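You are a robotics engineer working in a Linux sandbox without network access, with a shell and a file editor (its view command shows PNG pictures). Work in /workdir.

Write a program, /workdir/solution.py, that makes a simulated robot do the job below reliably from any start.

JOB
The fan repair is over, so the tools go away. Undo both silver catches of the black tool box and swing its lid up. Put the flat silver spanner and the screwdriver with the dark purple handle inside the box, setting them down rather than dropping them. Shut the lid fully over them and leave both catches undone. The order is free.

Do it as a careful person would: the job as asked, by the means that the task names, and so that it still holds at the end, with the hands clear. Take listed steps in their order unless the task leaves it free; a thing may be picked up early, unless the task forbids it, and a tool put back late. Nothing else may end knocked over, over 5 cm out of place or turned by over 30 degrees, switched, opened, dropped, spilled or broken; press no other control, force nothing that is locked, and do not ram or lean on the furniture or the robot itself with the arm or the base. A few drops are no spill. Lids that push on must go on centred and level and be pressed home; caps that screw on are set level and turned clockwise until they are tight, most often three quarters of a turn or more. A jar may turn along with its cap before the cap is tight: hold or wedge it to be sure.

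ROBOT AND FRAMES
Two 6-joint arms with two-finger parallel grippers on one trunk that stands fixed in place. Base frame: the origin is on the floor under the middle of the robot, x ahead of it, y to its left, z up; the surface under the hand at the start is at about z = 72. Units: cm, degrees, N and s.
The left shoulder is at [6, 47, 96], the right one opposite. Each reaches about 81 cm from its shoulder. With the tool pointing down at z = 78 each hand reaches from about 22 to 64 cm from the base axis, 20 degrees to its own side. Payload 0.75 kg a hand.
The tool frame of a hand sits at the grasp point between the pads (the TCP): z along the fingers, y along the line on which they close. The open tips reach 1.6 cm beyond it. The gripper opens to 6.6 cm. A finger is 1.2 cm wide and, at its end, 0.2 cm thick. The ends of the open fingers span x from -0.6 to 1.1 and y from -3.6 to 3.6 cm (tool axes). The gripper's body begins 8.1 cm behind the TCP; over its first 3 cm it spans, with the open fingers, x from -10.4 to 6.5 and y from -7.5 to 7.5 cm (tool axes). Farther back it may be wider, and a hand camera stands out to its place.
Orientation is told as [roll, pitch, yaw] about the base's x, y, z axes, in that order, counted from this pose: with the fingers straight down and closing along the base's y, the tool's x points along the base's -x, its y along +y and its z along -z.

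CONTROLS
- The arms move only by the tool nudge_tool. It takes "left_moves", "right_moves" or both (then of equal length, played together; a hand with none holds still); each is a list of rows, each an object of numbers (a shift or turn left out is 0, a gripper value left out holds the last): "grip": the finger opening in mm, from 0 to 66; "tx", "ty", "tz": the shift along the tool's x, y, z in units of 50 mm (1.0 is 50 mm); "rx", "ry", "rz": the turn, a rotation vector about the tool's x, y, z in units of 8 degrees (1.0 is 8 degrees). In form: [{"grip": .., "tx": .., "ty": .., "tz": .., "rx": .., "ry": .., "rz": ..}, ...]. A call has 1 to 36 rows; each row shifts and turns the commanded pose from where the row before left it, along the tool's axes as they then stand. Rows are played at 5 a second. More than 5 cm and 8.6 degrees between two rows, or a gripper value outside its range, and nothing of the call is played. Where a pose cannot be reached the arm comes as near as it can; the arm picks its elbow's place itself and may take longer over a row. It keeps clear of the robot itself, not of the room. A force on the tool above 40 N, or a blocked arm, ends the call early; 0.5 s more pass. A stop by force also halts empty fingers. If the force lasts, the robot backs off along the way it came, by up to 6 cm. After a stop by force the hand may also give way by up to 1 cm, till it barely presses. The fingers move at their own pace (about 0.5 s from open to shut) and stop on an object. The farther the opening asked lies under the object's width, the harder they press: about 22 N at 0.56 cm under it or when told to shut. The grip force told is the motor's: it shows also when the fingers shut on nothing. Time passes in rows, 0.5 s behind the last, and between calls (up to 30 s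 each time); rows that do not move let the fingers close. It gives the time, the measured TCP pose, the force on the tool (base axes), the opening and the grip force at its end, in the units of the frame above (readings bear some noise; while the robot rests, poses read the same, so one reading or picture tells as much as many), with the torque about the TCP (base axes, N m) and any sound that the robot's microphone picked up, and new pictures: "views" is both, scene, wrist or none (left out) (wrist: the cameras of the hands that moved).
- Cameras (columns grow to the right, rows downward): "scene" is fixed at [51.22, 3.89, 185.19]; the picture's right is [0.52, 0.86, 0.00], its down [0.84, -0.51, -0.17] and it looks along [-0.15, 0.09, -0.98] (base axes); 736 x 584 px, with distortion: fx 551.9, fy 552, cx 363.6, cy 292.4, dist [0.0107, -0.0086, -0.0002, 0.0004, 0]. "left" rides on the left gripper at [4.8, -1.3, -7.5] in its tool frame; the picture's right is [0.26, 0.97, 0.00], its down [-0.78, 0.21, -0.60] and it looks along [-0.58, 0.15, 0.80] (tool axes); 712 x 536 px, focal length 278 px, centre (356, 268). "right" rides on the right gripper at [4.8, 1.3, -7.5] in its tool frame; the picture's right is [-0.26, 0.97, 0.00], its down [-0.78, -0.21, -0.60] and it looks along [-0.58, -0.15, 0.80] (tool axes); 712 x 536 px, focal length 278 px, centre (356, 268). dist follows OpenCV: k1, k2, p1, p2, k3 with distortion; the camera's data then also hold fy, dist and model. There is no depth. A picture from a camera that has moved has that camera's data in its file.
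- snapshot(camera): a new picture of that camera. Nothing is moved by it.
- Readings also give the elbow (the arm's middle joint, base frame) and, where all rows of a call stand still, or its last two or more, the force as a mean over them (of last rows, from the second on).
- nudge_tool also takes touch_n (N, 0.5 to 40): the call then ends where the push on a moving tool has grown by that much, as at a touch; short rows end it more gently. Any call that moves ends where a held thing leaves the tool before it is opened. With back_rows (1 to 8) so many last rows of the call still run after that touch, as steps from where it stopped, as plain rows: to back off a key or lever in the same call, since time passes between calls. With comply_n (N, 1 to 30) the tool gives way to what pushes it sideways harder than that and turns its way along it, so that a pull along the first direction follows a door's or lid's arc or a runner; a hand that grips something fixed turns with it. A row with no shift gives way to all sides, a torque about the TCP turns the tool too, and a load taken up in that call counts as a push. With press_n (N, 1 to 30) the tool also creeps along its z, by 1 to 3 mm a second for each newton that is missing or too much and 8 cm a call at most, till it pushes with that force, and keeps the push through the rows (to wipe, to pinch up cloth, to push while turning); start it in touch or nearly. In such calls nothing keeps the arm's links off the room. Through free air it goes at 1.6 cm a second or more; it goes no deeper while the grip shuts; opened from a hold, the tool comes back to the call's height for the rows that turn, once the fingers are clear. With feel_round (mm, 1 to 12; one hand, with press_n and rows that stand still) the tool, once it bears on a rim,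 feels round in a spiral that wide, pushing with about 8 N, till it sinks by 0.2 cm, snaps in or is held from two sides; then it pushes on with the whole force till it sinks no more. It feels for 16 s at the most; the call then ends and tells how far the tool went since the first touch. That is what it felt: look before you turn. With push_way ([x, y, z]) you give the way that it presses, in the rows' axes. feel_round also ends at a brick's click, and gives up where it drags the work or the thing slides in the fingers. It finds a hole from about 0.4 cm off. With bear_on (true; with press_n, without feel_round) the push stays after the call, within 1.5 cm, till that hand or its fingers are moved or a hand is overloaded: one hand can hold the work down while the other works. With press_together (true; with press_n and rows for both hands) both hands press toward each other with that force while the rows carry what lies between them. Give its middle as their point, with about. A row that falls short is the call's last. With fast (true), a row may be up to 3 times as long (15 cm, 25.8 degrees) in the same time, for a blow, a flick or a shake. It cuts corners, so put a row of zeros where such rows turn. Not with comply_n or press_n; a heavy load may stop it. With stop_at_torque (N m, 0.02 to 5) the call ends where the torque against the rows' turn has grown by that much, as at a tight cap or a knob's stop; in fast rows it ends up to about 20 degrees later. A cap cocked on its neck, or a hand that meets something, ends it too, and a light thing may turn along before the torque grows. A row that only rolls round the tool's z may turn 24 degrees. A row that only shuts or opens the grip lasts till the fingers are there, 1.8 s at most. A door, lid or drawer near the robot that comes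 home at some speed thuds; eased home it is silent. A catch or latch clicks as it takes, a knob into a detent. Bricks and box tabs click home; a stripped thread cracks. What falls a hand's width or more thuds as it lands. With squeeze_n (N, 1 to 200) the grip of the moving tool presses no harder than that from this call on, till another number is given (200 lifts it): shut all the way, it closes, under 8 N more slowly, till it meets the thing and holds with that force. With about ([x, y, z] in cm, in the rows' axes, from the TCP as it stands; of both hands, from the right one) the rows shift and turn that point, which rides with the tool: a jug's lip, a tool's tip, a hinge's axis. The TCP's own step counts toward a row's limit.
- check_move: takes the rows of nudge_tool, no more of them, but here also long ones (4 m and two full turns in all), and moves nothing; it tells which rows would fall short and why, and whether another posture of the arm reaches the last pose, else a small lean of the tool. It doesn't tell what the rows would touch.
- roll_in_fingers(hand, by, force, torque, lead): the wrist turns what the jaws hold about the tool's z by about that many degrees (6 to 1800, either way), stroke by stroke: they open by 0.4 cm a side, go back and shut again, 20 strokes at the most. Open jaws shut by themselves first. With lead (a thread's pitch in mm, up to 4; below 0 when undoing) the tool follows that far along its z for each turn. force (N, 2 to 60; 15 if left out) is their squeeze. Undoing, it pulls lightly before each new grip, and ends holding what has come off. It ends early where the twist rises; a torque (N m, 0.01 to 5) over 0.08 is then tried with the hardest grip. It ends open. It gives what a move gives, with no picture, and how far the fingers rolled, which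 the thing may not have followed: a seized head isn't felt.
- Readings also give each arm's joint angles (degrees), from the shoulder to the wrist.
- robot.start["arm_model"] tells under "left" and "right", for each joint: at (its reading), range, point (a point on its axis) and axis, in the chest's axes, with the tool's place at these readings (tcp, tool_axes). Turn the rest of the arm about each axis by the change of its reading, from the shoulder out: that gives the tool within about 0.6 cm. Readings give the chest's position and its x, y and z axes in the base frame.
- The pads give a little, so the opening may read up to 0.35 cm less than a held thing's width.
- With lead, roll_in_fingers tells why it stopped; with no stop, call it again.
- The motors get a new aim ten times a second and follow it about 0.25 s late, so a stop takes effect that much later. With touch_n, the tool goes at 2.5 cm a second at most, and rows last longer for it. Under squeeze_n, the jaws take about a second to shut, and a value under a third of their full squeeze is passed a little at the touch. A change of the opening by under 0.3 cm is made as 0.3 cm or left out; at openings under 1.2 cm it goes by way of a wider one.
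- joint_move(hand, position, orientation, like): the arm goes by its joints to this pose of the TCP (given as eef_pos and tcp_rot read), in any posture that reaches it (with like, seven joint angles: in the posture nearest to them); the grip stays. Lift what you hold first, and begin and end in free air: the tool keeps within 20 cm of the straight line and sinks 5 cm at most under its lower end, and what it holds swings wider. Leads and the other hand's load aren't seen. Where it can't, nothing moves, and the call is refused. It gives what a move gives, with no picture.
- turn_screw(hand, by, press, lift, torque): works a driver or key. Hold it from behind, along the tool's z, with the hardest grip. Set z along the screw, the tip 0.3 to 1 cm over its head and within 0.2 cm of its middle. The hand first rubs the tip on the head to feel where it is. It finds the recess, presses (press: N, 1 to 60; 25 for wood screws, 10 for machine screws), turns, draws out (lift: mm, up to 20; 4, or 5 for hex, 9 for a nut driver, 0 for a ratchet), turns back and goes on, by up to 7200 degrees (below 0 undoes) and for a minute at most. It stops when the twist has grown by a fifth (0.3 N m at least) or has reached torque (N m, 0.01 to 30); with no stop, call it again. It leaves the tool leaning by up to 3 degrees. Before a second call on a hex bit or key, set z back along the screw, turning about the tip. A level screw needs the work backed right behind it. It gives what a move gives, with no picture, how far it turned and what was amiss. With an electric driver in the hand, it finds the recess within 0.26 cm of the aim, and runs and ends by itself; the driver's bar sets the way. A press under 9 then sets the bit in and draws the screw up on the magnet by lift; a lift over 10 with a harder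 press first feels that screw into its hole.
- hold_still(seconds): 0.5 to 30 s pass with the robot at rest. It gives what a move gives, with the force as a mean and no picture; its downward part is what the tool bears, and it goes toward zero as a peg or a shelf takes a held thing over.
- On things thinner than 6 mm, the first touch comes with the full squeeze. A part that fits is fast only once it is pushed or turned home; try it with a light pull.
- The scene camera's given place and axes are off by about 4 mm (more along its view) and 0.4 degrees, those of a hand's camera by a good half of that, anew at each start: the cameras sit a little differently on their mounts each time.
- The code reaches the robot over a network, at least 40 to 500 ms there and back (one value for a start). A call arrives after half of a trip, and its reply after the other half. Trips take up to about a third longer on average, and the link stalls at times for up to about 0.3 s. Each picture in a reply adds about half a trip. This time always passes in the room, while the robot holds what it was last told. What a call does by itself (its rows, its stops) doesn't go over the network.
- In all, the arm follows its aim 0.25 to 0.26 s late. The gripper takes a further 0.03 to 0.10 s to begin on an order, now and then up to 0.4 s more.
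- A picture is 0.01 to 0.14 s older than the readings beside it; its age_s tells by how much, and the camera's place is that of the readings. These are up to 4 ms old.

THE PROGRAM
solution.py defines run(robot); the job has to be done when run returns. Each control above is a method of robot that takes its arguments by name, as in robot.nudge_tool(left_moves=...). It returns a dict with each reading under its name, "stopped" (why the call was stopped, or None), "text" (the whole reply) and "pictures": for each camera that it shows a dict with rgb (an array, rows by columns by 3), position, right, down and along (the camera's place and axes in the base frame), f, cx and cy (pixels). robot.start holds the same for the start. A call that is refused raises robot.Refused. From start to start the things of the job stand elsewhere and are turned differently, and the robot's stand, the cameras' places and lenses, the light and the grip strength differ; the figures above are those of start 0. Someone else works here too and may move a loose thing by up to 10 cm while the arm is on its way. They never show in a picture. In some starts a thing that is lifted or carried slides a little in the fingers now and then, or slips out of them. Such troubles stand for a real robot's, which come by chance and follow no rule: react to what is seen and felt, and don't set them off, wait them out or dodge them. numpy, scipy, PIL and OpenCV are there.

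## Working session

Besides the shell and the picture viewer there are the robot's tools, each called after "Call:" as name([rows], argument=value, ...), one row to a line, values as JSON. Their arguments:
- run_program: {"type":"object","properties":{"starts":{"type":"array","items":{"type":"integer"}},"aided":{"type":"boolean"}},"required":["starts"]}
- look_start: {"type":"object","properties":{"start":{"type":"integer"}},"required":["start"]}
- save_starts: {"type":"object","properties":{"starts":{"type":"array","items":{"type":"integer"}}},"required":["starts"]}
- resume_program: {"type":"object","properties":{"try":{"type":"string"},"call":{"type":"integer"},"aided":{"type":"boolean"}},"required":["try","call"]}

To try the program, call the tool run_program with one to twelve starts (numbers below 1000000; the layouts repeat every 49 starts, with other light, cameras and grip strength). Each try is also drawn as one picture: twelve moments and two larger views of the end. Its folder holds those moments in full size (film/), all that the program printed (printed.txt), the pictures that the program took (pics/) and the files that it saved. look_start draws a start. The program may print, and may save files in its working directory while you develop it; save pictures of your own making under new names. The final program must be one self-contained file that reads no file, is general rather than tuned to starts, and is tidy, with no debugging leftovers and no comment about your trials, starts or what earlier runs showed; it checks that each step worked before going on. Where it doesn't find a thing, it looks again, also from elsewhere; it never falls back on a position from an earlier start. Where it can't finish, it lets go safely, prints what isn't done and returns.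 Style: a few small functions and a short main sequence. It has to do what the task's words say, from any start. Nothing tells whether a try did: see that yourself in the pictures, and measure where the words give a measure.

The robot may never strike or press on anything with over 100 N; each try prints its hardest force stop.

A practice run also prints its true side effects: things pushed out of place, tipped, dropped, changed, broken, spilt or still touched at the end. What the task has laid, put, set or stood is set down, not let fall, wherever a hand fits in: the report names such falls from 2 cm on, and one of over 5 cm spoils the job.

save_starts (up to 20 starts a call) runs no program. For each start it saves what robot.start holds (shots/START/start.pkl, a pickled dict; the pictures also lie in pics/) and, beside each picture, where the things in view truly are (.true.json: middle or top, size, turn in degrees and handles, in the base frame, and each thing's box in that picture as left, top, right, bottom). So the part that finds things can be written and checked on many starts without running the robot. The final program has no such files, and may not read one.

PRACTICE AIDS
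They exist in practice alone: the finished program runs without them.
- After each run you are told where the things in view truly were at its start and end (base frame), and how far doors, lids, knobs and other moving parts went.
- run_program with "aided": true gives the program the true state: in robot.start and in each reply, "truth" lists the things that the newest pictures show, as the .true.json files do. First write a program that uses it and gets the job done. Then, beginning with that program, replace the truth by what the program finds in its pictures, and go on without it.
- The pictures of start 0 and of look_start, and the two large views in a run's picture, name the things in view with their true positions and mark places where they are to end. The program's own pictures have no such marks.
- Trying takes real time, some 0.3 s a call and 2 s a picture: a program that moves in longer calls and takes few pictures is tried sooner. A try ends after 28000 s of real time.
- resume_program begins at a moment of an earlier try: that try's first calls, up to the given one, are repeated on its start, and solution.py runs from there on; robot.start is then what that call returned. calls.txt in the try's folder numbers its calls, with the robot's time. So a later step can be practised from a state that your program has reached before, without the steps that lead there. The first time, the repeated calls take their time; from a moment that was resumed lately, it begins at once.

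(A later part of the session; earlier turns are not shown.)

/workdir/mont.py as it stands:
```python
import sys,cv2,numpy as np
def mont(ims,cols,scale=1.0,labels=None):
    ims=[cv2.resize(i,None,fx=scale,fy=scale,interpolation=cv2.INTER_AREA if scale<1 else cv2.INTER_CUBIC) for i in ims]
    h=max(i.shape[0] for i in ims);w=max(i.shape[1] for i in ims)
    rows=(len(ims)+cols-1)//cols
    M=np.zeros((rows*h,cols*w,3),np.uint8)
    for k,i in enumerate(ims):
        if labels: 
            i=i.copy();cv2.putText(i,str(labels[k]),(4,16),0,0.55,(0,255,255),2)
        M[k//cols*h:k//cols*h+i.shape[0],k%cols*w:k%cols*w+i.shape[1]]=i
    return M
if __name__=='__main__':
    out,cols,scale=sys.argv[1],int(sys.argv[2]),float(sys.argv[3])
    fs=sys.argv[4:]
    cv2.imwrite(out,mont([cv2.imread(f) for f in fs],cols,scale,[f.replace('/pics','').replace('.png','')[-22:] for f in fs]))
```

```bash
cd /workdir; cat src/p5.py src/p6.py src/p7.py
```

```text
# ---------------------------------------------------------------- the job

class Bench:
    """The robot and what it knows of the box."""

    def __init__(self, robot):
        self.robot, self.arms = robot, [Arm(robot, "left"), Arm(robot, "right")]
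        self.scene_pose, self.shut_top, self.undone_looks, self.table_rests = None, None, None, None
        self.box, self.home, self.lid, self.undone = None, None, SHUT, []
        self.tools = tools_to_put_away()

    def blocks(self, clutter=3.5, with_lid=True, box=None):
        blocks = ROBOT + WALLS + table_top(clutter)
        if self.box is None:
            return blocks + table_top(22)
        frame = flat_pose(self.box if box is None else box)
        return blocks + box_blocks(frame, self.lid if with_lid else None, self.undone)

    def plan(self, paths, gap, box=None, lid=True):
        """The best of these paths (tool poses, costs) at the box; the fingertips are free to touch."""
        return best_path(self.arms, *paths, hand_shape(gap, 2), self.blocks(with_lid=lid, box=box))

    def park(self, but=None):
        for arm in self.arms:
            if arm is not but and abs(arm.joints - PARKED).max() > 10:
                travel(arm, PARKED, self.blocks())

    def move(self, arm, goal, grip=None, **options):
        """Take one arm to a joint pose, with the other one out of its way."""
        self.park(but=arm)
        travel(arm, goal, self.blocks(), grip, **options)

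    def scene(self):
        view = View(self.robot.snapshot(camera="scene")["pictures"]["scene"])
        view.pose = view.told if self.scene_pose is None else self.scene_pose
        return view

    def look(self):
        """With the arms out of the way, find the box anew and see whether its lid is open. Gives the picture."""
        self.park()
        for _ in range(3):
            view = self.scene()
            box, share = find_box(view, SHUT, self.box, 12, 36)
            lid = SHUT if np.nanmean(abs(lid_top(view, box) - self.shut_top)) < 0.2 else OPEN
            if lid == OPEN:
                box, share = find_box(view, OPEN, self.box, 12, 36)
            if share > 0.45:
                self.box, self.lid = box, lid
                return view
        raise Unfinished("the tool box is lost from sight")

    def box_stayed(self, within):
        return corner_shift(find_box(self.scene(), self.lid, self.box, 12, 30)[0], self.box) < within

    def approach(self, planner, grip):
        """Bring an arm to the start of the planner's path; plan anew if the box has been moved meanwhile."""
        trusted = False
        for _ in range(4):
            _, arm, path = planner()
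            if arm is None:
                raise Unfinished("the tool box is out of reach")
            self.move(arm, path[0], grip)
            if trusted or self.box_stayed(1.2):
                arm.settle(path[0], 0.3)
                return arm, path
            before = self.box
            self.look()
            trusted, self.home = corner_shift(before, self.box) < 0.5, self.home + self.box - before
        raise Unfinished("the tool box does not stay in its place")


def corner_shift(first, second):
    corners = [(10, 20, 0), (-10, -20, 0), (10, -20, 0)]
    return np.linalg.norm(place(flat_pose(first), corners) - place(flat_pose(second), corners), axis=1).max()


def survey(bench):
    """Find the box, tell its front from its back, and calibrate arms and cameras on it."""
    for _ in range(3):
        bench.park()
        bench.box, share = find_box(bench.scene(), SHUT, (50, -5, 180), 30, 90)
        if share < 0.3:
            continue
        views = []
        for arm in bench.arms:
            for q in lookouts(arm, bench.box, bench.blocks(20)):
                travel(arm, q, bench.blocks(12), 6.6, views="wrist")
                views.append(View(arm.reply["pictures"][arm.hand], arm))
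            travel(arm, PARKED, bench.blocks(12))
        if not bench.box_stayed(1.8):
            continue
        scene = bench.scene()
        box, miss = calibrate(bench.arms, views, scene, bench.box)
        if miss < 1.5:
            box[2] -= 180 * (catch_shine(views, box) < 0.25)
            bench.box, bench.home, bench.scene_pose, bench.shut_top = box, box, scene.pose, lid_top(scene, box)
            return
    raise Unfinished("the tool box was not found")


def slide_plan(bench, goal):
    return bench.plan(fork_paths(bench.box, goal), 6.6)


def slide_box(bench, goal):
    arm, path = bench.approach(lambda: slide_plan(bench, goal), 6.6)
    arm.follow(path[1:], pace=0.8, free=False)
    bench.look()


def catch_plan(bench, side, box):
    return bench.plan(catch_paths(flat_pose(box), side), 0, box)


def has_room(bench, box):
    """Whether the box would be clear of the robot and of the tools on the table at this place."""
    things = [tool.balls_in(np.eye(4)) for tool in bench.tools if not tool.stowed]
    things += [(18, y, TABLE) for y in range(-60, 60)]
    return distance([block(flat_pose(box), (-10, -19.5, 0), (10, 19.5, 90))], np.vstack(things)).min() > 1.5


def reachable_place(bench, works):
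    """A free place for the box near its own at which a step works."""
    moves = np.transpose(grid(np.arange(0, -13, -2), np.arange(-8, 9, 2), np.arange(-30, 31, 5)))
    for move in sorted(moves, key=lambda step: abs(step) @ (4, 6, 1)):
        goal = bench.home + move + (-0.7, 0, 4 * np.sign(move[2]))
        if has_room(bench, goal) and works(bench.home + move):
            return goal
    raise Unfinished("there is no place for the box that is well within reach")


def bring_in_reach(bench, works):
    """Slide the box until a step works. The jaws have play, so what the box falls short by is added to the aim."""
    extra = np.zeros(3)
    for _ in range(6):
        if works(bench.box):
            return
        goal = reachable_place(bench, works)
        slide_box(bench, goal + extra)
        extra += 0.7 * np.clip(goal - bench.box, (-1.5, -1.5, -8), (1.5, 1.5, 8))
    raise Unfinished("the tool box could not be slid within reach")


def undo_catch(bench, side):
    for _ in range(5):
        bring_in_reach(bench, lambda box: catch_plan(bench, side, box)[1])
        arm, path = bench.approach(lambda: catch_plan(bench, side, bench.box), 0)
        arm.follow(path[:2], pace=1)
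        arm.settle(path[1])
        arm.heard = ""
        if not arm.follow(path[2:], pace=0.6, free=False):
            arm.follow(path[-3:], pace=1, free=False)
        bench.undone += [side] * ("click" in arm.heard)
        bench.look()
        if side in bench.undone:
            return
    raise Unfinished("a catch did not come undone")


def return_box(bench):
    """Slide the box back if the work has shifted it; the jaws may only reach it twisted the other way."""
    for _ in range(3):
        off = bench.box - bench.home
        goals = [bench.home] * bool(np.linalg.norm(off / (2.5, 2.5, 10)) > 1)
        goals += [bench.home + (0, 0, off[2] + np.sign(off[2]))] * bool(np.hypot(*off[:2]) > 3 and abs(off[2]) < 15)
        goals = [goal for goal in goals if slide_plan(bench, goal)[1]]
        if goals:
            slide_box(bench, goals[0])


def lid_pace(angles):
    """The lid goes slowly where it is nearly shut."""
    return np.interp(angles, (6, 16), (0.25, 0.9))


def handle_plan(bench, goal, box):
    """A stretched arm is avoided here: it gives no way to the hinge, and its friction reads as a large force."""
    tools, cost = handle_paths(flat_pose(box), lid_swing(HANDLE_ANGLES[goal]))
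    elbows = np.array([joints_for(arm.side, tools[:, 1:-1])[..., 2].min(1) for arm in bench.arms])
    return bench.plan((tools, cost + np.fmax(6.5 - elbows / 10, 0) ** 2), 5.5, box, lid=False)


def rim_plan(bench, goal, box):
    return bench.plan(rim_paths(flat_pose(box), goal), 6.6, box, lid=False)


def lid_in_reach(bench, box):
    return handle_plan(bench, OPEN, box)[1] or rim_plan(bench, OPEN, box)[1]


def swing_by_handle(bench, goal):
    arm, path = bench.approach(lambda: handle_plan(bench, goal, bench.box), 5.5)
    arm.follow(path[1:2], pace=1)
    arm.settle(path[1], 0.2)
    arm.follow(path[1:2], 0, free=False)
    swung = 1.4 < arm.gap < 3.2 and arm.follow(path[1:-1], pace=lid_pace(HANDLE_ANGLES[goal]), free=False)
    arm.jams += [arm.tool] * (not swung)
    arm.follow([arm.joints], 5.5, free=False)
    arm.follow([min(path[0], path[-1], key=arm.short_of)], pace=1)


def swing_by_rim(bench, goal):
    angles, *_, gaps = RIM_KEYS[goal]
    arm, path = bench.approach(lambda: rim_plan(bench, goal, bench.box), gaps[0])
    if not arm.follow(path[1:], gaps[1:], lid_pace(angles[1:]), free=False):
        arm.jams.append(arm.tool)


def swing_lid(bench, goal):
    """Open or shut the lid: by the carry handle if an arm can follow it all the way, else by the rim."""
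    bench.look()
    for _ in range(5):
        if bench.lid != goal:
            if goal == OPEN:
                bring_in_reach(bench, lambda box: lid_in_reach(bench, box))
            swing = swing_by_handle if handle_plan(bench, goal, bench.box)[1] else swing_by_rim
            swing(bench, goal)
            bench.lid = goal
            bench.look()
    if bench.lid != goal:
        raise Unfinished("the lid did not follow")


def hand_view(bench, arm, target, pose):
    """A picture of a place from above, taken from as close to a joint pose as may be; nothing if out of reach."""
    q = viewpoints(arm, (*target[:2], TABLE), bench.blocks(), 1, 25, 23, 32)
    if not len(q):
        return None
    bench.move(arm, q[np.linalg.norm(q - pose, axis=1).argmin()], 6.6, views="wrist")
    return View(arm.reply["pictures"][arm.hand], arm)


def shows(view, tool, *where, screens=()):
    """Note the tool's spot if the picture shows it; a bright strip along the edge of a screen doesn't count."""
    spot, score = find_tool(view, tool, *where) if view else (None, 0)
    if score < SEEN or distance(screens, np.linspace(view.pose[:3, 3], (*spot[:2], TABLE + 1), 40)[:-5]).min() < 1:
        return False
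    tool.seen_at(spot)
    return True


def peer(bench, arm, tool, near, pose):
    screens = [] if near is tool.spot else box_blocks(flat_pose(bench.box), bench.lid, bench.undone)
    return shows(hand_view(bench, arm, near, pose), tool, near, 22, screens=screens)


def locate(bench, tool):
    """Find a tool in the scene picture, or else with the hands' cameras.

    Gives the scene picture, or nothing if the open lid may be hiding the tool."""
    view = bench.look()
    if shows(view, tool):
        return view
    places = [bench.box, *itertools.product((28, 42, 56), range(-30, 56, 14))]
    for near in places if tool.spot is None else [tool.spot] + places:
        if any(peer(bench, arm, tool, near, arm.joints) for arm in bench.arms[::1 if near[1] > 0 else -1]):
            return bench.look()
    if bench.lid == SHUT:
        raise Unfinished(f"the {tool.name} was not found")
    return None


def find_tools(bench):
    for tool in bench.tools:
        view = locate(bench, tool)
    bench.table_rests = table_rests(bench, view)


def lies_inside(bench, tool):
    return bench.lid == OPEN and (abs((inverse(flat_pose(bench.box)) @ tool.rest)[:2, 3]) < (10, 19.5)).all()


def lid_corners(bench, lid):
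    return place(flat_pose(bench.box) @ lid_swing(lid), np.transpose(grid([-10.5, 10.5], [-20, 20], [84.4, 89])))


def table_rests(bench, view):
    """Resting poses round the box and the tools, out to the table's front edge and left end, which follow its grain."""
    axes, stretch = rot(Z, across_grain(view)), [(-4, 0, 0), (4, 0, 0)]
    known = np.vstack([place(flat_pose(bench.box), np.transpose(grid([-9, 9], [-19, 19], [0]))),
                       *(place(tool.rest, stretch) for tool in bench.tools)]) @ axes[:3, :3]
    (front, right, _), (_, left, _) = known.min(0), known.max(0)
    front += 4 - way_to_edge(view, axes @ shift(front + 2, (left + right) / 2, TABLE) @ rot(Z, 180))
    left += max(way_to_edge(view, axes @ shift(front + 28, left, TABLE) @ rot(Z, 90)) - 10, 0)
    rests = flat_pose(grid(np.arange(22, 60, 2), np.arange(-50, 50, 2), np.arange(0, 360, 20))) @ shift(z=TABLE)
    depth, side, _ = place(inverse(axes) @ rests, stretch).T
    return rests[((depth > front) & (side > right) & (side < left)).all(0)]


def table_surface(bench, view, others):
    beside_box = (abs(place(inverse(flat_pose(bench.box)), bench.table_rests[:, :3, 3]))[:, :2] > (13, 23)).any(1)
    table = Surface(shift(40, 0, TABLE), bench.table_rests[beside_box], others)
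    table.map_things(view, lid_corners(bench, bench.lid), 0.14, others)
    return table


def box_surface(bench, view, others):
    """The floor of the box; what lies on it shows only while the lid is open."""
    frame = flat_pose(bench.box) @ shift(z=FLOOR)
    rests = frame @ flat_pose(grid(np.arange(-6, 6.1), np.arange(-12, 12.1, 1.5), np.arange(0, 360, 15)))
    floor = Surface(frame, rests, others)
    if bench.lid == OPEN:
        floor.map_things(view, lid_corners(bench, OPEN), 0.5, bench.tools)
    return floor


def next_carry(bench, tool, view):
    """The easiest series of carries into the box: its cost, its first carry, and whether to do that before opening.

    A tool is set aside on the table first where that brings it into the other arm's reach, or out of the way of the
    lid or a catch. A carry is (arm, hold, roll, next resting pose, roll there)."""
    arms, here = bench.arms, tool.rest[None]
    others = [other for other in bench.tools if other is not tool]
    floor, opened = box_surface(bench, view, others), box_blocks(flat_pose(bench.box), OPEN, (-1, 1))
    inside = floor.free_rests(tool, opened, np.inf)
    put = Handling(arms, tool, inside, rolls_up_to(30, 10, 1.5), ROBOT + opened, 0.3, floor)
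    now = later = bench.blocks(-5)
    if bench.lid == SHUT:       # the box may shift while it is opened, most of all towards its front
        later = ROBOT + WALLS + [(pose, half + 1) for pose, half in opened]
        later += box_blocks(flat_pose(bench.box) @ shift(1.8), None, (-1, 1))
    take = Handling(arms, tool, here, tool.rolls, later, 0.3, floor if tool.level == FLOOR else None)
    costs, early = take.costs + put.costs, False
    table = table_surface(bench, view, others)
    rests = table.free_rests(tool, now + [other.finger_room for other in others], 0.3)
    if costs.min() > 2 * SET_ASIDE_COST and len(rests) and tool.level == TABLE:
        rolls = [roll for roll in tool.rolls if roll[0] in (-15, 0, 15)]
        first = Handling(arms, tool, here, tool.rolls, now, 0.3)
        aside = Handling(arms, tool, rests, rolls_up_to(10, 10, 1.5), now, 0.8, table)
        soon = Handling(arms, tool, rests, rolls, now, 0.8, table).costs
        again = Handling(arms, tool, rests, rolls, later, 0.8, table).costs
        hidden = table.lookup(table.hidden_by(lid_corners(bench, OPEN)), place(inverse(table.frame), rests[:, :3, 3]))
        onward = SET_ASIDE_COST + 6.0 * hidden + (again + put.costs.min(-1, keepdims=True)).min((0, 1))
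        twice = SET_ASIDE_COST + (soon + (aside.costs + onward).min(-1, keepdims=True)).min((0, 1))
        detours = first.costs + aside.costs + np.minimum(onward, twice)
        if detours.min() < costs.min():
            early = detours.min() + SET_ASIDE_COST < np.where(hidden, np.inf, take.costs + again + onward).min()
            take, put, costs = first, aside, detours
    best = hand, hold, rest = np.unravel_index(costs.argmin(), costs.shape)
    return costs[best], (arms[hand], HOLDS[hold], take.rolls[hand, hold, 0], put.rests[rest], put.rolls[best]), early


def come_down(arm, path, within, depths=(0.3,)):
    """Lower the hand, to these depths beyond the path's end, until it bears. Tells whether that is near the end."""
    if arm.follow(path[1:-1], pace=1.5) and arm.short_of(path[-2]) < 1.3:
        arm.settle(path[-2], 0.15)
        for goal in (raised(path[-1], path, -depth) for depth in depths):
            if not arm.follow([goal], pace=0.5, free=False) or (arm.tool - link_poses(arm.side, goal)[2])[Z, 3] > 0.35:
                break
    down = arm.short_of(path[-1]) < within
    arm.jams += [arm.tool] * (not down)
    return down


def go_up(arm, path):
    arm.follow(path[-2::-1] if arm.short_of(path[-1]) < 3 else path[:1], pace=1.2)


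def raised(q, path, height):
    """A joint pose moved back along the last stretch of a hand's path."""
    return q + height / 2.5 * (path[-2] - path[-1])


def take_up(bench, arm, tool, path):
    """Tells whether the tool is held. Level jaws ease off the table before they shut; tilted jaws sink as they shut."""
    bench.move(arm, path[0], tool.opening)
    deeper = 0.15 * min(tool.misses, 2)
    if come_down(arm, path, 1.15, np.add((0.3, 0.6, 0.9), deeper)):
        grasp = raised(arm.joints, path, 0.1 - deeper / 2 - 1.1 * abs(arm.tool[Z, Y]))
        arm.follow([grasp], free=False)
        if arm.short_of(grasp) > 0.25:
            arm.follow([grasp])
        arm.follow([grasp], 0, free=False)
        if arm.holding and not tool.held_by(arm):
            arm.follow([grasp], arm.gap + 1, free=False)
    go_up(arm, path)
    tool.misses = 0 if tool.held_by(arm) else tool.misses + 1
    return tool.held_by(arm)


def set_down(bench, arm, tool, hold, path, within):
    """The hand lets go only if it gets this near to the path's end. Tells whether it did."""
    bench.move(arm, path[0], load=[held_shape(tool, hold)])
    down = arm.holding and come_down(arm, path, within)
    if down:
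        arm.follow([arm.joints], tool.opening, pace=0.3, free=False)
    go_up(arm, path)
    return down


def aimed_path(bench, tool, sure, arm, hold, roll):
    """The hand's path to a tool, refined with its camera as far as is in reach.

    Nothing if the camera does not show the tool at its spot, unless that is sure enough without."""
    def path_to(rest):
        return joints_for(arm.side, hand_paths(tool, rest, hold, roll))

    spot, planned = tool.spot, tool.rest
    if not peer(bench, arm, tool, spot, path_to(planned)[0]) or step_size(inverse(planned) @ tool.rest) > 2.5:
        tool.spot = spot
        if not sure:
            return None
    paths = (path_to(planned @ fraction(inverse(planned) @ tool.rest, share)) for share in np.linspace(1, 0, 6))
    return next(path for path in paths if not np.isnan(path).any())


def carry(bench, tool, source, arm, hold, rest, roll):
    """Take a tool up and set it down at rest; if that fails, it is taken back. Then look where the hand left it.

    Gives a new scene picture if the tool is seen there."""
    taken, target = take_up(bench, arm, tool, source), joints_for(arm.side, hand_paths(tool, rest, hold, roll))
    try:
        laid = taken and set_down(bench, arm, tool, hold, target, 3.4)      # it may come to lie on a low thing
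    finally:
        if arm.holding:
            set_down(bench, arm, tool, hold, source, np.inf)
    if not taken:
        return None
    left = arm.parted_at @ inverse(hand_paths(tool, np.eye(4), hold, roll)[-1])
    tool.spot = np.r_[left[:2, 3], angle_of(left[1, 0], left[0, 0])]
    seen, view = peer(bench, arm, tool, tool.spot, arm.joints), bench.look()
    if not seen and not shows(view, tool, tool.spot, 22):
        shows(view, tool)
    tool.stowed = laid and lies_inside(bench, tool)
    return view if seen else None


def advance(bench, tool):
    """Bring a tool into the open box; while that is shut, to a place from which it can go in. Tells whether it did.

    A tool that has slipped into the box is taken up again and laid on a free place."""
    before, view = None, None
    for _ in range(12):
        view = not tool.stowed and (view or locate(bench, tool))
        tool.level = FLOOR if lies_inside(bench, tool) else TABLE
        if not view or tool.level == FLOOR and tool.misses > 2:
            break
        cost, (arm, hold, roll, *goal), early = next_carry(bench, tool, view)
        if cost == np.inf:
            break
        if bench.lid == SHUT and not early:
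            return True
        sure, before = before is not None and corner_shift(before, tool.spot) < 2, tool.spot
        source = aimed_path(bench, tool, sure, arm, hold, roll)
        if source is None:
            view = None
        elif clearance(arm.side, source, hand_shape(tool.opening), bench.blocks(-5)).min() > -0.2:    # or plan anew
            view = carry(bench, tool, source, arm, hold, *goal)
    if not tool.stowed and lies_inside(bench, tool):
        print(f"Not done: the {tool.name} slipped into the box and could not be laid down anew.")
        tool.stowed = True
    return tool.stowed


def advance_tools(bench):
    """Gives the tools that are stuck. The first one gets a second turn, as the other may have been in its way."""
    stuck = [tool for tool in bench.tools if not advance(bench, tool)]
    return [tool for tool in stuck if tool is bench.tools[-1] or not advance(bench, tool)]


def make_room(bench, tool):
    """Slide the shut box away from the robot until that opens a way into it for the tool. Tells whether it did."""
    front = flat_pose(bench.home)[:3, X]
    for away, turn in ((5, 0), (3, -12), (3, 12)):
        view, trial = bench.look(), copy.copy(bench)
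        trial.box = bench.home + away * np.sign(front[X]) * front + (0, 0, turn)
        slides = has_room(bench, trial.box) and slide_plan(bench, trial.box)[1]
        if slides and lid_in_reach(bench, trial.box) and next_carry(trial, tool, view)[0] < np.inf:
            slide_box(bench, trial.box)
            if next_carry(bench, tool, bench.look())[0] < np.inf:
                return True
    return False


def undo_catches(bench):
    for side in sorted((-1, 1), key=lambda side: catch_plan(bench, side, bench.box)[0]):
        undo_catch(bench, side)
    return_box(bench)
    bench.undone_looks = catch_looks(bench.look(), bench.box)


def open_lid(bench, stuck=()):
    if any(make_room(bench, tool) for tool in stuck or advance_tools(bench)) or stuck:
        advance_tools(bench)
    swing_lid(bench, OPEN)


def put_tools_in(bench):
    """If the open lid hides a tool or bars the way to it, the lid is shut once more while the tool is moved."""
    stuck = advance_tools(bench)
    if stuck:
        swing_lid(bench, SHUT)
        open_lid(bench, stuck)
        for tool in advance_tools(bench):
            raise Unfinished(f"the {tool.name} could not be brought into the box")


def shut_lid(bench):
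    """A catch that no longer looks as it did when undone is pushed down again."""
    swing_lid(bench, SHUT)
    changes = abs(catch_looks(bench.look(), bench.box) - bench.undone_looks).mean(1)
    for side in itertools.compress((-1, 1), changes > 0.25):
        undo_catch(bench, side)
    return_box(bench)


def let_go(arm):
    """Open the hand; what it still holds is lowered first, until it touches down."""
    if arm.holding:
        down = joints_for(arm.side, shift(z=np.linspace(0, TABLE + TIP - arm.tool[Z, 3], 12)) @ arm.tool)
        arm.follow([arm.joints, *down[~np.isnan(down[:, 0])]], pace=1.5, free=False, touch_n=20)
    arm.follow([arm.joints], max(arm.gap, 4), free=False)


def withdraw(bench):
    for arm in bench.arms:
        try:
            let_go(arm)
            travel(arm, PARKED, bench.blocks())
        except (Unfinished, bench.robot.Refused) as trouble:
            print(f"The {arm.hand} hand is not clear: {trouble}")


STEPS = [("find the box", survey), ("find the tools", find_tools), ("clear the tools out of the way", advance_tools),
         ("undo the catches", undo_catches), ("open the lid", open_lid), ("put the tools in", put_tools_in),
         ("shut the lid", shut_lid)]


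def run(robot):
    bench = Bench(robot)
    for done, (_, step) in enumerate(STEPS):
        try:
            step(bench)
        except Exception as trouble:
            print(f"Stopped: {trouble}. Not done: {', '.join(name for name, _ in STEPS[done:])}.")
            withdraw(bench)
            return
    print("Both tools are in the box, the lid is shut and the catches are undone.")
```

```bash
cd /workdir; ls runs/060_start367 runs/060_start367/pics | head -70; cut -c1-220 runs/060_start367/trace.txt | head -70; cat mk.sh; ls dev
```

```text
runs/060_start367:
calls.txt
film
film.png
pics
printed.txt
s0.pkl
s1.pkl
s2.pkl
solution.py
trace.txt

runs/060_start367/pics:
000_left.json
000_left.png
000_right.json
000_right.png
000_scene.json
000_scene.png
004_scene.json
004_scene.png
005_left.json
005_left.png
007_left.json
007_left.png
008_left.json
008_left.png
010_left.json
010_left.png
011_left.json
011_left.png
013_left.json
013_left.png
015_left.json
015_left.png
017_left.json
017_left.png
018_left.json
018_left.png
020_left.json
020_left.png
023_right.json
023_right.png
024_right.json
024_right.png
026_right.json
026_right.png
027_right.json
027_right.png
029_right.json
029_right.png
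030_right.json
030_right.png
032_right.json
032_right.png
033_right.json
033_right.png
037_right.json
037_right.png
039_right.json
039_right.png
043_scene.json
043_scene.png
044_scene.json
044_scene.png
045_scene.json
045_scene.png
046_scene.json
046_scene.png
047_scene.json
cal 20 (array([ 44.17,  -4.45, 180.05]), np.float64(0.6015560905454636)) [array([-2.8, -0.7,  0.6,  7.2,  1.6, -1.2]), array([ 0.4,  0.4,  0.2, -0.7,  0.6, -0.4])]
saved s0 t 118.7
== find the box [ 44.17  -4.45 180.05]
 find spa None [ 36.  30. 279.] 0.94
 find scr None [ 21.3  -7.3 267. ] 0.65
saved s1 t 118.7
== find the tools [ 44.16  -4.44 179.95]
 find spa None [ 36.  30. 279.] 0.95
 wait spa 0.6 l [ 10 180] 0 -> [45.2  4.6 72.4] 119 0 12s
 find scr None [ 21.3  -7.3 267. ] 0.64
 wait scr inf None 16s
saved s2 t 118.7
== clear the tools out of the way [ 44.16  -4.45 179.97]
   undo_catch l 170.7 err [ 0.  -0.1  0.1] gap 0.0 l 0.0 r 0.0 lid -0.0 box [44.7, -4.5, 78.1] 90.0 t0  
   undo_catch l 199.2 err [ 0.  -0.1 -0. ] gap 0.0 l 0.0 r 0.0 lid -0.0 box [44.7, -4.5, 78.1] 90.0 t0  
   undo_catch l 200.7 err [ 0.  -0.2 -0. ] gap 0.0 l 0.0 r 0.0 lid -0.0 box [44.7, -4.5, 78.1] 90.0 t0  
   undo_catch l 229.4 err [-0.1 -0.  -0.3] gap 0.0 l 0.0 r 0.0 lid -0.0 box [44.7, -4.5, 78.1] 90.0 t0  
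   undo_catch l 230.9 err [-0.1 -0.2 -0.2] gap 0.0 l 0.0 r 0.0 lid -0.0 box [44.7, -4.5, 78.1] 90.0 t0  
   undo_catch l 259.5 err [-0.2 -0.1 -0. ] gap 0.0 l 0.0 r 0.0 lid -0.0 box [44.7, -4.5, 78.1] 90.0 t0  
   undo_catch l 260.9 err [-0.3  0.   0. ] gap 0.0 l 0.0 r 0.0 lid -0.0 box [44.7, -4.5, 78.1] 90.0 t0  
   undo_catch l 288.2 err [-0.  0.  0.] gap 0.0 l 0.0 r 0.0 lid -0.0 box [44.7, -4.5, 78.1] 90.0 t0  
Stopped: a catch did not come undone. Not done: undo the catches, open the lid, put the tools in, shut the lid.
   let_go l 296.2 err [-0.  0.  0.] gap 3.99 l 0.0 r 0.0 lid -0.0 box [44.7, -4.5, 78.1] 90.0 t0  
   let_go r 299.1 err [-0.3 -0.   0.6] gap 6.61 l 0.0 r 0.0 lid -0.0 box [44.7, -4.5, 78.1] 90.0 t0  
#!/bin/bash
cd /workdir; cat src/p*.py dev/util.py dev/$1.py > solution.py; python -m py_compile solution.py
arm0.py
cal1.py
cal2.py
cal3.py
cal4.py
cam.py
chk.py
e1.py
e10.py
e11.py
e12.py
e13.py
e14.py
e15.py
e16.py
e17.py
e18.py
e19.py
e2.py
e20.py
e21.py
e22.py
e3.py
e30.py
e31.py
e32.py
e33.py
e35.py
e4.py
e5.py
e6.py
e7.py
e8.py
e9.py
ex.py
fitlid.py
kin.py
lag.py
lag2.py
lib.py
lib0.py
mkopen.py
sfm1.py
sfm2.py
sfm3.py
sfm4.py
t1.py
t10.py
t11.py
t12.py
t13.py
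t14.py
t15.py
t16.py
t17.py
t18.py
t19.py
t2.py
t20.py
t21.py
t22.py
t23.py
t24.py
t25.py
t26.py
t27.py
t28.py
t29.py
t3.py
t30.py
t31.py
t32.py
t33.py
t34.py
t35.py
t36.py
t37.py
t38.py
t39.py
t4.py
t40.py
t41.py
t42.py
t43.py
t44.py
t45.py
t46.py
t47.py
t48.py
t49.py
t5.py
t50.py
t51.py
t52.py
t53.py
t54.py
t55.py
t56.py
t57.py
t6.py
t7.py
t8.py
t9.py
util.py
```

```bash
cd /workdir; cut -c1-200 runs/060_start373/trace.txt | head -120
```

```text
cal 20 (array([ 55.95,  -0.34, 179.59]), np.float64(0.6002424640063054)) [array([ 2.3,  0.5, -0. , -5.8, -1.2, -0.9]), array([-0.7,  0.1,  0.2,  1. ,  0.4,  4.2])]
saved s0 t 109.0
== find the box [ 55.95  -0.34 179.59]
 find spa None [ 34.5 -45.8   0. ] 0.71
 find scr None [36.   5.5 72. ] 0.7
saved s1 t 109.0
== find the tools [ 55.95  -0.33 179.69]
 find spa None [ 34.5 -45.8   0. ] 0.71
 wait spa 4.0 r [10  0] 0 -> [56.9 -3.3 72.4] -45 30 2s
 find scr None [36.   5.5 72. ] 0.72
 wait scr 4.1 r [-10   0] -30 -> [55.9 -4.8 72.4] 119 -20 2s
saved s2 t 109.0
== clear the tools out of the way [ 55.96  -0.33 179.73]
   undo_catch r 139.5 err [0.1 0.  0.3] gap 0.0 l 0.0 r 99.9 lid -0.0 box [55.9, 0.0, 78.1] -90.0 t0 heard: click 
   undo_catch r 140.7 err [0.  0.  0.2] gap 0.0 l 0.0 r 99.9 lid -0.0 box [55.9, 0.0, 78.1] -90.0 t0  
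   undo_catch l 164.8 err [-0.2  0.1 -0.1] gap 0.0 l 99.9 r 99.9 lid -0.0 box [55.9, 0.0, 78.1] -90.0 t0 heard: click 
   undo_catch l 166.2 err [-0.2  0.1 -0.1] gap 0.0 l 99.9 r 99.9 lid -0.0 box [55.9, 0.0, 78.1] -90.0 t0  
saved s3 t 171.6
== undo the catches [ 55.96  -0.33 179.67]
 find spa None [ 34.  -45.8 180. ] 0.71
 wait spa 4.0 r [10  0] 0 -> [56.9 -3.3 72.4] -45 30 9s
 find scr None [36.   5.5 72. ] 0.72
 wait scr 4.0 r [-10   0] -30 -> [55.9 -4.8 72.4] 119 -20 7s
   swing_by_rim r 194.3 err [-0.  -0.1 -0.6] gap 6.55 l 100.0 r 100.0 lid 0.0 box [55.9, 0.0, 78.1] -90.0 t0  
   swing_by_rim r 201.7 err [-0.3  0.2 -0.8] gap 6.54 l 100.0 r 100.0 lid 16.3 box [55.9, 0.0, 78.1] -90.0 t0  
   swing_by_rim r 209.1 err [ 0.   0.1 -0.1] gap 0.6 l 100.0 r 100.0 lid 65.6 box [55.3, -0.6, 78.1] -91.0 t0  
   swing_by_rim r 216.5 err [-0.1 -0.  -0.7] gap 0.46 l 100.0 r 100.0 lid 105.0 box [55.3, -0.6, 78.1] -91.0 t0  
   swing_by_rim r 220.5 err [ 0.  -0.1  0. ] gap 4.0 l 100.0 r 100.0 lid 105.0 box [55.8, -0.7, 78.1] -89.0 t0  
 look [ 55.9   -1.15 180.47] 105 [0.62, 0.85]
saved s4 t 226.7
== open the lid [ 55.9   -1.15 180.47]
 find spa None [ 34.5 -45.8   0. ] 0.75
 next spa 15.7 r [0 0] 0 -> [55.9 -1.2 72.4] -29 30 5s
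 find spa r [ 32.8 -51.3  66. ] 0.04
 find spa None [ 34.8 -45.8   0. ] 0.75
 next spa 16.2 r [10  0] 0 -> [ 42. -30.  72.] 100 0 6s
 find spa r [ 29.5 -48.5  81. ] 0.05
   come_down r 257.4 err [-0.1 -0.1  0. ] gap 3.28 ner [46.7, 40.9, 72.4] 104.0 t1 ver [36.0, 6.3, 73.5] 72.0 t0  
   come_down r 258.6 err [-0.  0.  0.] gap 3.28 ner [46.7, 40.9, 72.4] 104.0 t1 ver [36.0, 6.3, 73.5] 72.0 t0  
   come_down r 259.8 err [ 0.  -0.   0.1] gap 3.28 ner [46.7, 40.9, 72.4] 104.0 t1 ver [36.0, 6.3, 73.5] 72.0 t0  
   take_up r 260.9 err [-0.2 -0.  -0.1] gap 3.28 ner [46.7, 40.9, 72.4] 104.0 t1 ver [36.0, 6.3, 73.5] 72.0 t0  
   take_up r 262.1 err [-0.2  0.  -0. ] gap 0.0 ner [46.7, 40.9, 72.4] 104.0 t1 ver [36.0, 6.3, 73.5] 72.0 t0  
 find spa None [ 34.2 -45.8   0. ] 0.76
 next spa 15.8 r [0 0] 0 -> [55.9 -1.2 72.4] -29 30 8s
 find spa r [ 32.1 -51.2  48. ] 0.05
   come_down r 285.2 err [-0.2  0.  -0.1] gap 3.3 ner [46.7, 40.9, 72.4] 104.0 t1 ver [36.0, 6.3, 73.5] 72.0 t0  
   come_down r 286.4 err [-0. -0.  0.] gap 3.3 ner [46.7, 40.9, 72.4] 104.0 t1 ver [36.0, 6.3, 73.5] 72.0 t0  
   come_down r 287.5 err [-0.1  0.  -0. ] gap 3.3 ner [46.7, 40.9, 72.4] 104.0 t1 ver [36.0, 6.3, 73.5] 72.0 t0  
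   take_up r 288.7 err [ 0.1  0.1 -0. ] gap 3.3 ner [46.7, 40.9, 72.4] 104.0 t1 ver [36.0, 6.3, 73.5] 72.0 t0  
   take_up r 289.9 err [ 0.1  0.  -0. ] gap 0.0 ner [46.7, 40.9, 72.4] 104.0 t1 ver [36.0, 6.3, 73.5] 72.0 t0  
 find spa None [ 34.  -45.8 180. ] 0.75
 next spa 16.0 r [0 0] 0 -> [55.9 -1.2 72.4] -29 30 7s
 find spa r [ 32.  -51.3  48. ] 0.05
   come_down r 314.6 err [ 0.  -0.   0.1] gap 3.3 ner [46.7, 40.9, 72.4] 104.0 t1 ver [36.0, 6.3, 73.5] 72.0 t0  
   come_down r 315.8 err [0.  0.  0.1] gap 3.3 ner [46.7, 40.9, 72.4] 104.0 t1 ver [36.0, 6.3, 73.5] 72.0 t0  
   come_down r 317.0 err [ 0.1 -0.   0.1] gap 3.3 ner [46.7, 40.9, 72.4] 104.0 t1 ver [36.0, 6.3, 73.5] 72.0 t0  
   take_up r 318.2 err [ 0. -0. -0.] gap 3.3 ner [46.7, 40.9, 72.4] 104.0 t1 ver [36.0, 6.3, 73.5] 72.0 t0  
   take_up r 319.4 err [ 0.   0.1 -0. ] gap 0.0 ner [46.7, 40.9, 72.4] 104.0 t1 ver [36.0, 6.3, 73.5] 72.0 t0  
 find spa None [ 34.  -45.8 180. ] 0.75
 next spa 16.0 r [0 0] 0 -> [55.9 -1.2 72.4] -29 30 13s
 find spa r [ 32.  -51.3  48. ] 0.05
   come_down r 344.7 err [-0.1 -0.1  0. ] gap 3.28 ner [46.7, 40.9, 72.4] 104.0 t1 ver [36.0, 6.3, 73.5] 72.0 t0  
   come_down r 345.9 err [-0. -0. -0.] gap 3.28 ner [46.7, 40.9, 72.4] 104.0 t1 ver [36.0, 6.3, 73.5] 72.0 t0  
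   come_down r 347.1 err [ 0. -0.  0.] gap 3.28 ner [46.7, 40.9, 72.4] 104.0 t1 ver [36.0, 6.3, 73.5] 72.0 t0  
 find spa None [ 34.2 -45.8   0. ] 0.75
 next spa 18.3 r [30  0] 0 -> [ 42. -34.  72.] 119 0 5s
 find spa r [ 32.8 -48.3  81. ] 0.29
   come_down r 371.6 err [-0.  -0.   0.1] gap 3.29 ner [46.7, 40.9, 72.4] 104.0 t1 ver [36.0, 6.3, 73.5] 72.0 t0  
   come_down r 372.8 err [ 0.1 -0.   0. ] gap 3.29 ner [46.7, 40.9, 72.4] 104.0 t1 ver [36.0, 6.3, 73.5] 72.0 t0  
   come_down r 374.0 err [ 0.1 -0.   0. ] gap 3.29 ner [46.7, 40.9, 72.4] 104.0 t1 ver [36.0, 6.3, 73.5] 72.0 t0  
 find spa None [ 34.  -45.8 180. ] 0.75
 next spa 22.1 r [  0 180] -6 -> [55.9 -1.2 72.4] 150 -30 6s
 find spa r [ 35.6 -46.7  93. ] 0.11
   come_down r 400.8 err [-0.   0.1  0. ] gap 3.3 ner [46.7, 40.9, 72.4] 104.0 t1 ver [36.0, 6.3, 73.5] 72.0 t0  
   come_down r 402.0 err [-0.   0.1 -0. ] gap 3.3 ner [46.7, 40.9, 72.4] 104.0 t1 ver [36.0, 6.3, 73.5] 72.0 t0  
   come_down r 403.1 err [-0.   0.1  0. ] gap 3.3 ner [46.7, 40.9, 72.4] 104.0 t1 ver [36.0, 6.3, 73.5] 72.0 t0  
 find spa None [ 34.2 -45.8   0. ] 0.75
 next spa 22.1 r [0 0] 0 -> [55.9 -1.2 72.4] -29 30 5s
 find spa r [ 35.  -51.2 141. ] 0.05
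   come_down r 428.8 err [-0.2  0.1  0. ] gap 3.3 ner [46.7, 40.9, 72.4] 104.0 t1 ver [36.0, 6.3, 73.5] 72.0 t0  
   come_down r 429.9 err [0. 0. 0.] gap 3.3 ner [46.7, 40.9, 72.4] 104.0 t1 ver [36.0, 6.3, 73.5] 72.0 t0  
   come_down r 431.1 err [0.1 0.  0. ] gap 3.3 ner [46.7, 40.9, 72.4] 104.0 t1 ver [36.0, 6.3, 73.5] 72.0 t0  
 find spa None [ 34.2 -45.8   0. ] 0.75
 next spa 23.8 r [40  0] 0 -> [ 36. -28.  72.] 100 0 5s
 find spa r [ 33.5 -51.6  63. ] 0.16
   come_down r 454.1 err [-0.1 -0.1 -0. ] gap 3.3 ner [46.7, 40.9, 72.4] 104.0 t1 ver [36.0, 6.3, 73.5] 72.0 t0  
   come_down r 455.3 err [-0.1 -0.  -0. ] gap 3.3 ner [46.7, 40.9, 72.4] 104.0 t1 ver [36.0, 6.3, 73.5] 72.0 t0  
   come_down r 456.5 err [-0.1 -0.  -0. ] gap 3.3 ner [46.7, 40.9, 72.4] 104.0 t1 ver [36.0, 6.3, 73.5] 72.0 t0  
 find spa None [ 34.2 -45.8   0. ] 0.75
 next spa 26.1 r [20  0] 0 -> [ 42. -32.  72.] 100 0 6s
 find spa r [ 30.8 -50.   81. ] 0.13
   come_down r 479.8 err [-0.1  0.1 -0.1] gap 3.29 ner [46.7, 40.9, 72.4] 104.0 t1 ver [36.0, 6.3, 73.5] 72.0 t0  
   come_down r 481.0 err [-0.1 -0.1 -0.1] gap 3.29 ner [46.7, 40.9, 72.4] 104.0 t1 ver [36.0, 6.3, 73.5] 72.0 t0  
   come_down r 482.2 err [-0.1  0.  -0.1] gap 3.29 ner [46.7, 40.9, 72.4] 104.0 t1 ver [36.0, 6.3, 73.5] 72.0 t0  
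 find spa None [ 34.2 -45.8   0. ] 0.75
 next spa 29.7 r [ 10 180] -9 -> [ 56.  -10.2  72.4] -74 10 5s
 find spa r [ 36.4 -51.3  84. ] 0.08
   come_down r 508.2 err [0.1 0.  0. ] gap 3.36 ner [46.7, 40.9, 72.4] 104.0 t1 ver [36.0, 6.3, 73.5] 72.0 t0  
   come_down r 509.4 err [0.1 0.  0. ] gap 3.36 ner [46.7, 40.9, 72.4] 104.0 t1 ver [36.0, 6.3, 73.5] 72.0 t0  
   come_down r 510.6 err [ 0.1  0.1 -0. ] gap 3.36 ner [46.7, 40.9, 72.4] 104.0 t1 ver [36.0, 6.3, 73.5] 72.0 t0  
 find spa None [ 34.  -45.8   0. ] 0.75
 next spa 31.2 r [10  0] 0 -> [ 42. -30.  72.] 100 0 6s
 find spa r [ 33.4 -51.6  48. ] 0.06
   come_down r 536.7 err [-0.   0.1 -0. ] gap 3.3 ner [46.7, 40.9, 72.4] 104.0 t1 ver [36.0, 6.3, 73.5] 72.0 t0  
   come_down r 537.9 err [-0. -0. -0.] gap 3.3 ner [46.7, 40.9, 72.4] 104.0 t1 ver [36.0, 6.3, 73.5] 72.0 t0  
   come_down r 539.1 err [ 0.1 -0.   0. ] gap 3.3 ner [46.7, 40.9, 72.4] 104.0 t1 ver [36.0, 6.3, 73.5] 72.0 t0  
 find scr None [36.   5.5 72. ] 0.69
 next scr 12.8 r [-10   0] -5 -> [54.9 -7.2 72.4] 105 -10 7s
 find scr r [36.   6.3 72. ] 0.89
   come_down r 570.8 err [0.  0.2 0.5] gap 4.4 ner [46.7, 40.9, 72.4] 104.0 t1 ver [36.0, 6.3, 73.5] 72.0 t0  
   take_up r 572.0 err [0.1 0.2 0.1] gap 4.4 ner [46.7, 40.9, 72.4] 104.0 t1 ver [36.0, 6.3, 73.5] 72.0 t0  
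   take_up r 573.1 err [0.1 0.2 0.1] gap 2.51 ner [46.7, 40.9, 72.4] 104.0 t1 ver [36.0, 6.3, 73.5] 72.0 t1  
   come_down r 586.6 err [0.1 0.  0.2] gap 2.51 ner [46.7, 40.9, 72.4] 104.0 t1 ver [55.3, -7.3, 73.8] 105.0 t6  
   set_down r 589.2 err [0.5 0.2 0.2] gap 4.33 ner [46.7, 40.9, 72.4] 104.0 t1 ver [55.7, -7.2, 73.7] 103.0 t30  
 find scr r [ 55.7  -7.2 102. ] 0.83
 find spa None [ 34.5 -45.8   0. ] 0.75
 next spa 37.4 r [  0 180] -6 -> [55.9 -1.2 72.4] 150 -30 7s
 find spa r [ 35.8 -47.2 273. ] 0.13
 find spa None [ 34.8 -45.8   0. ] 0.76
 next spa 36.6 r [  0 180] -6 -> [55.8 -1.2 72.4] 150 -30 7s
```

```bash
cd /workdir; ls runs/060_start373/pics | grep scene.png | head -5; python mont.py v/m.png 2 1 runs/060_start373/pics/004_scene.png runs/060_start367/pics/004_scene.png
```

```text
000_scene.png
004_scene.png
041_scene.png
042_scene.png
043_scene.png
```

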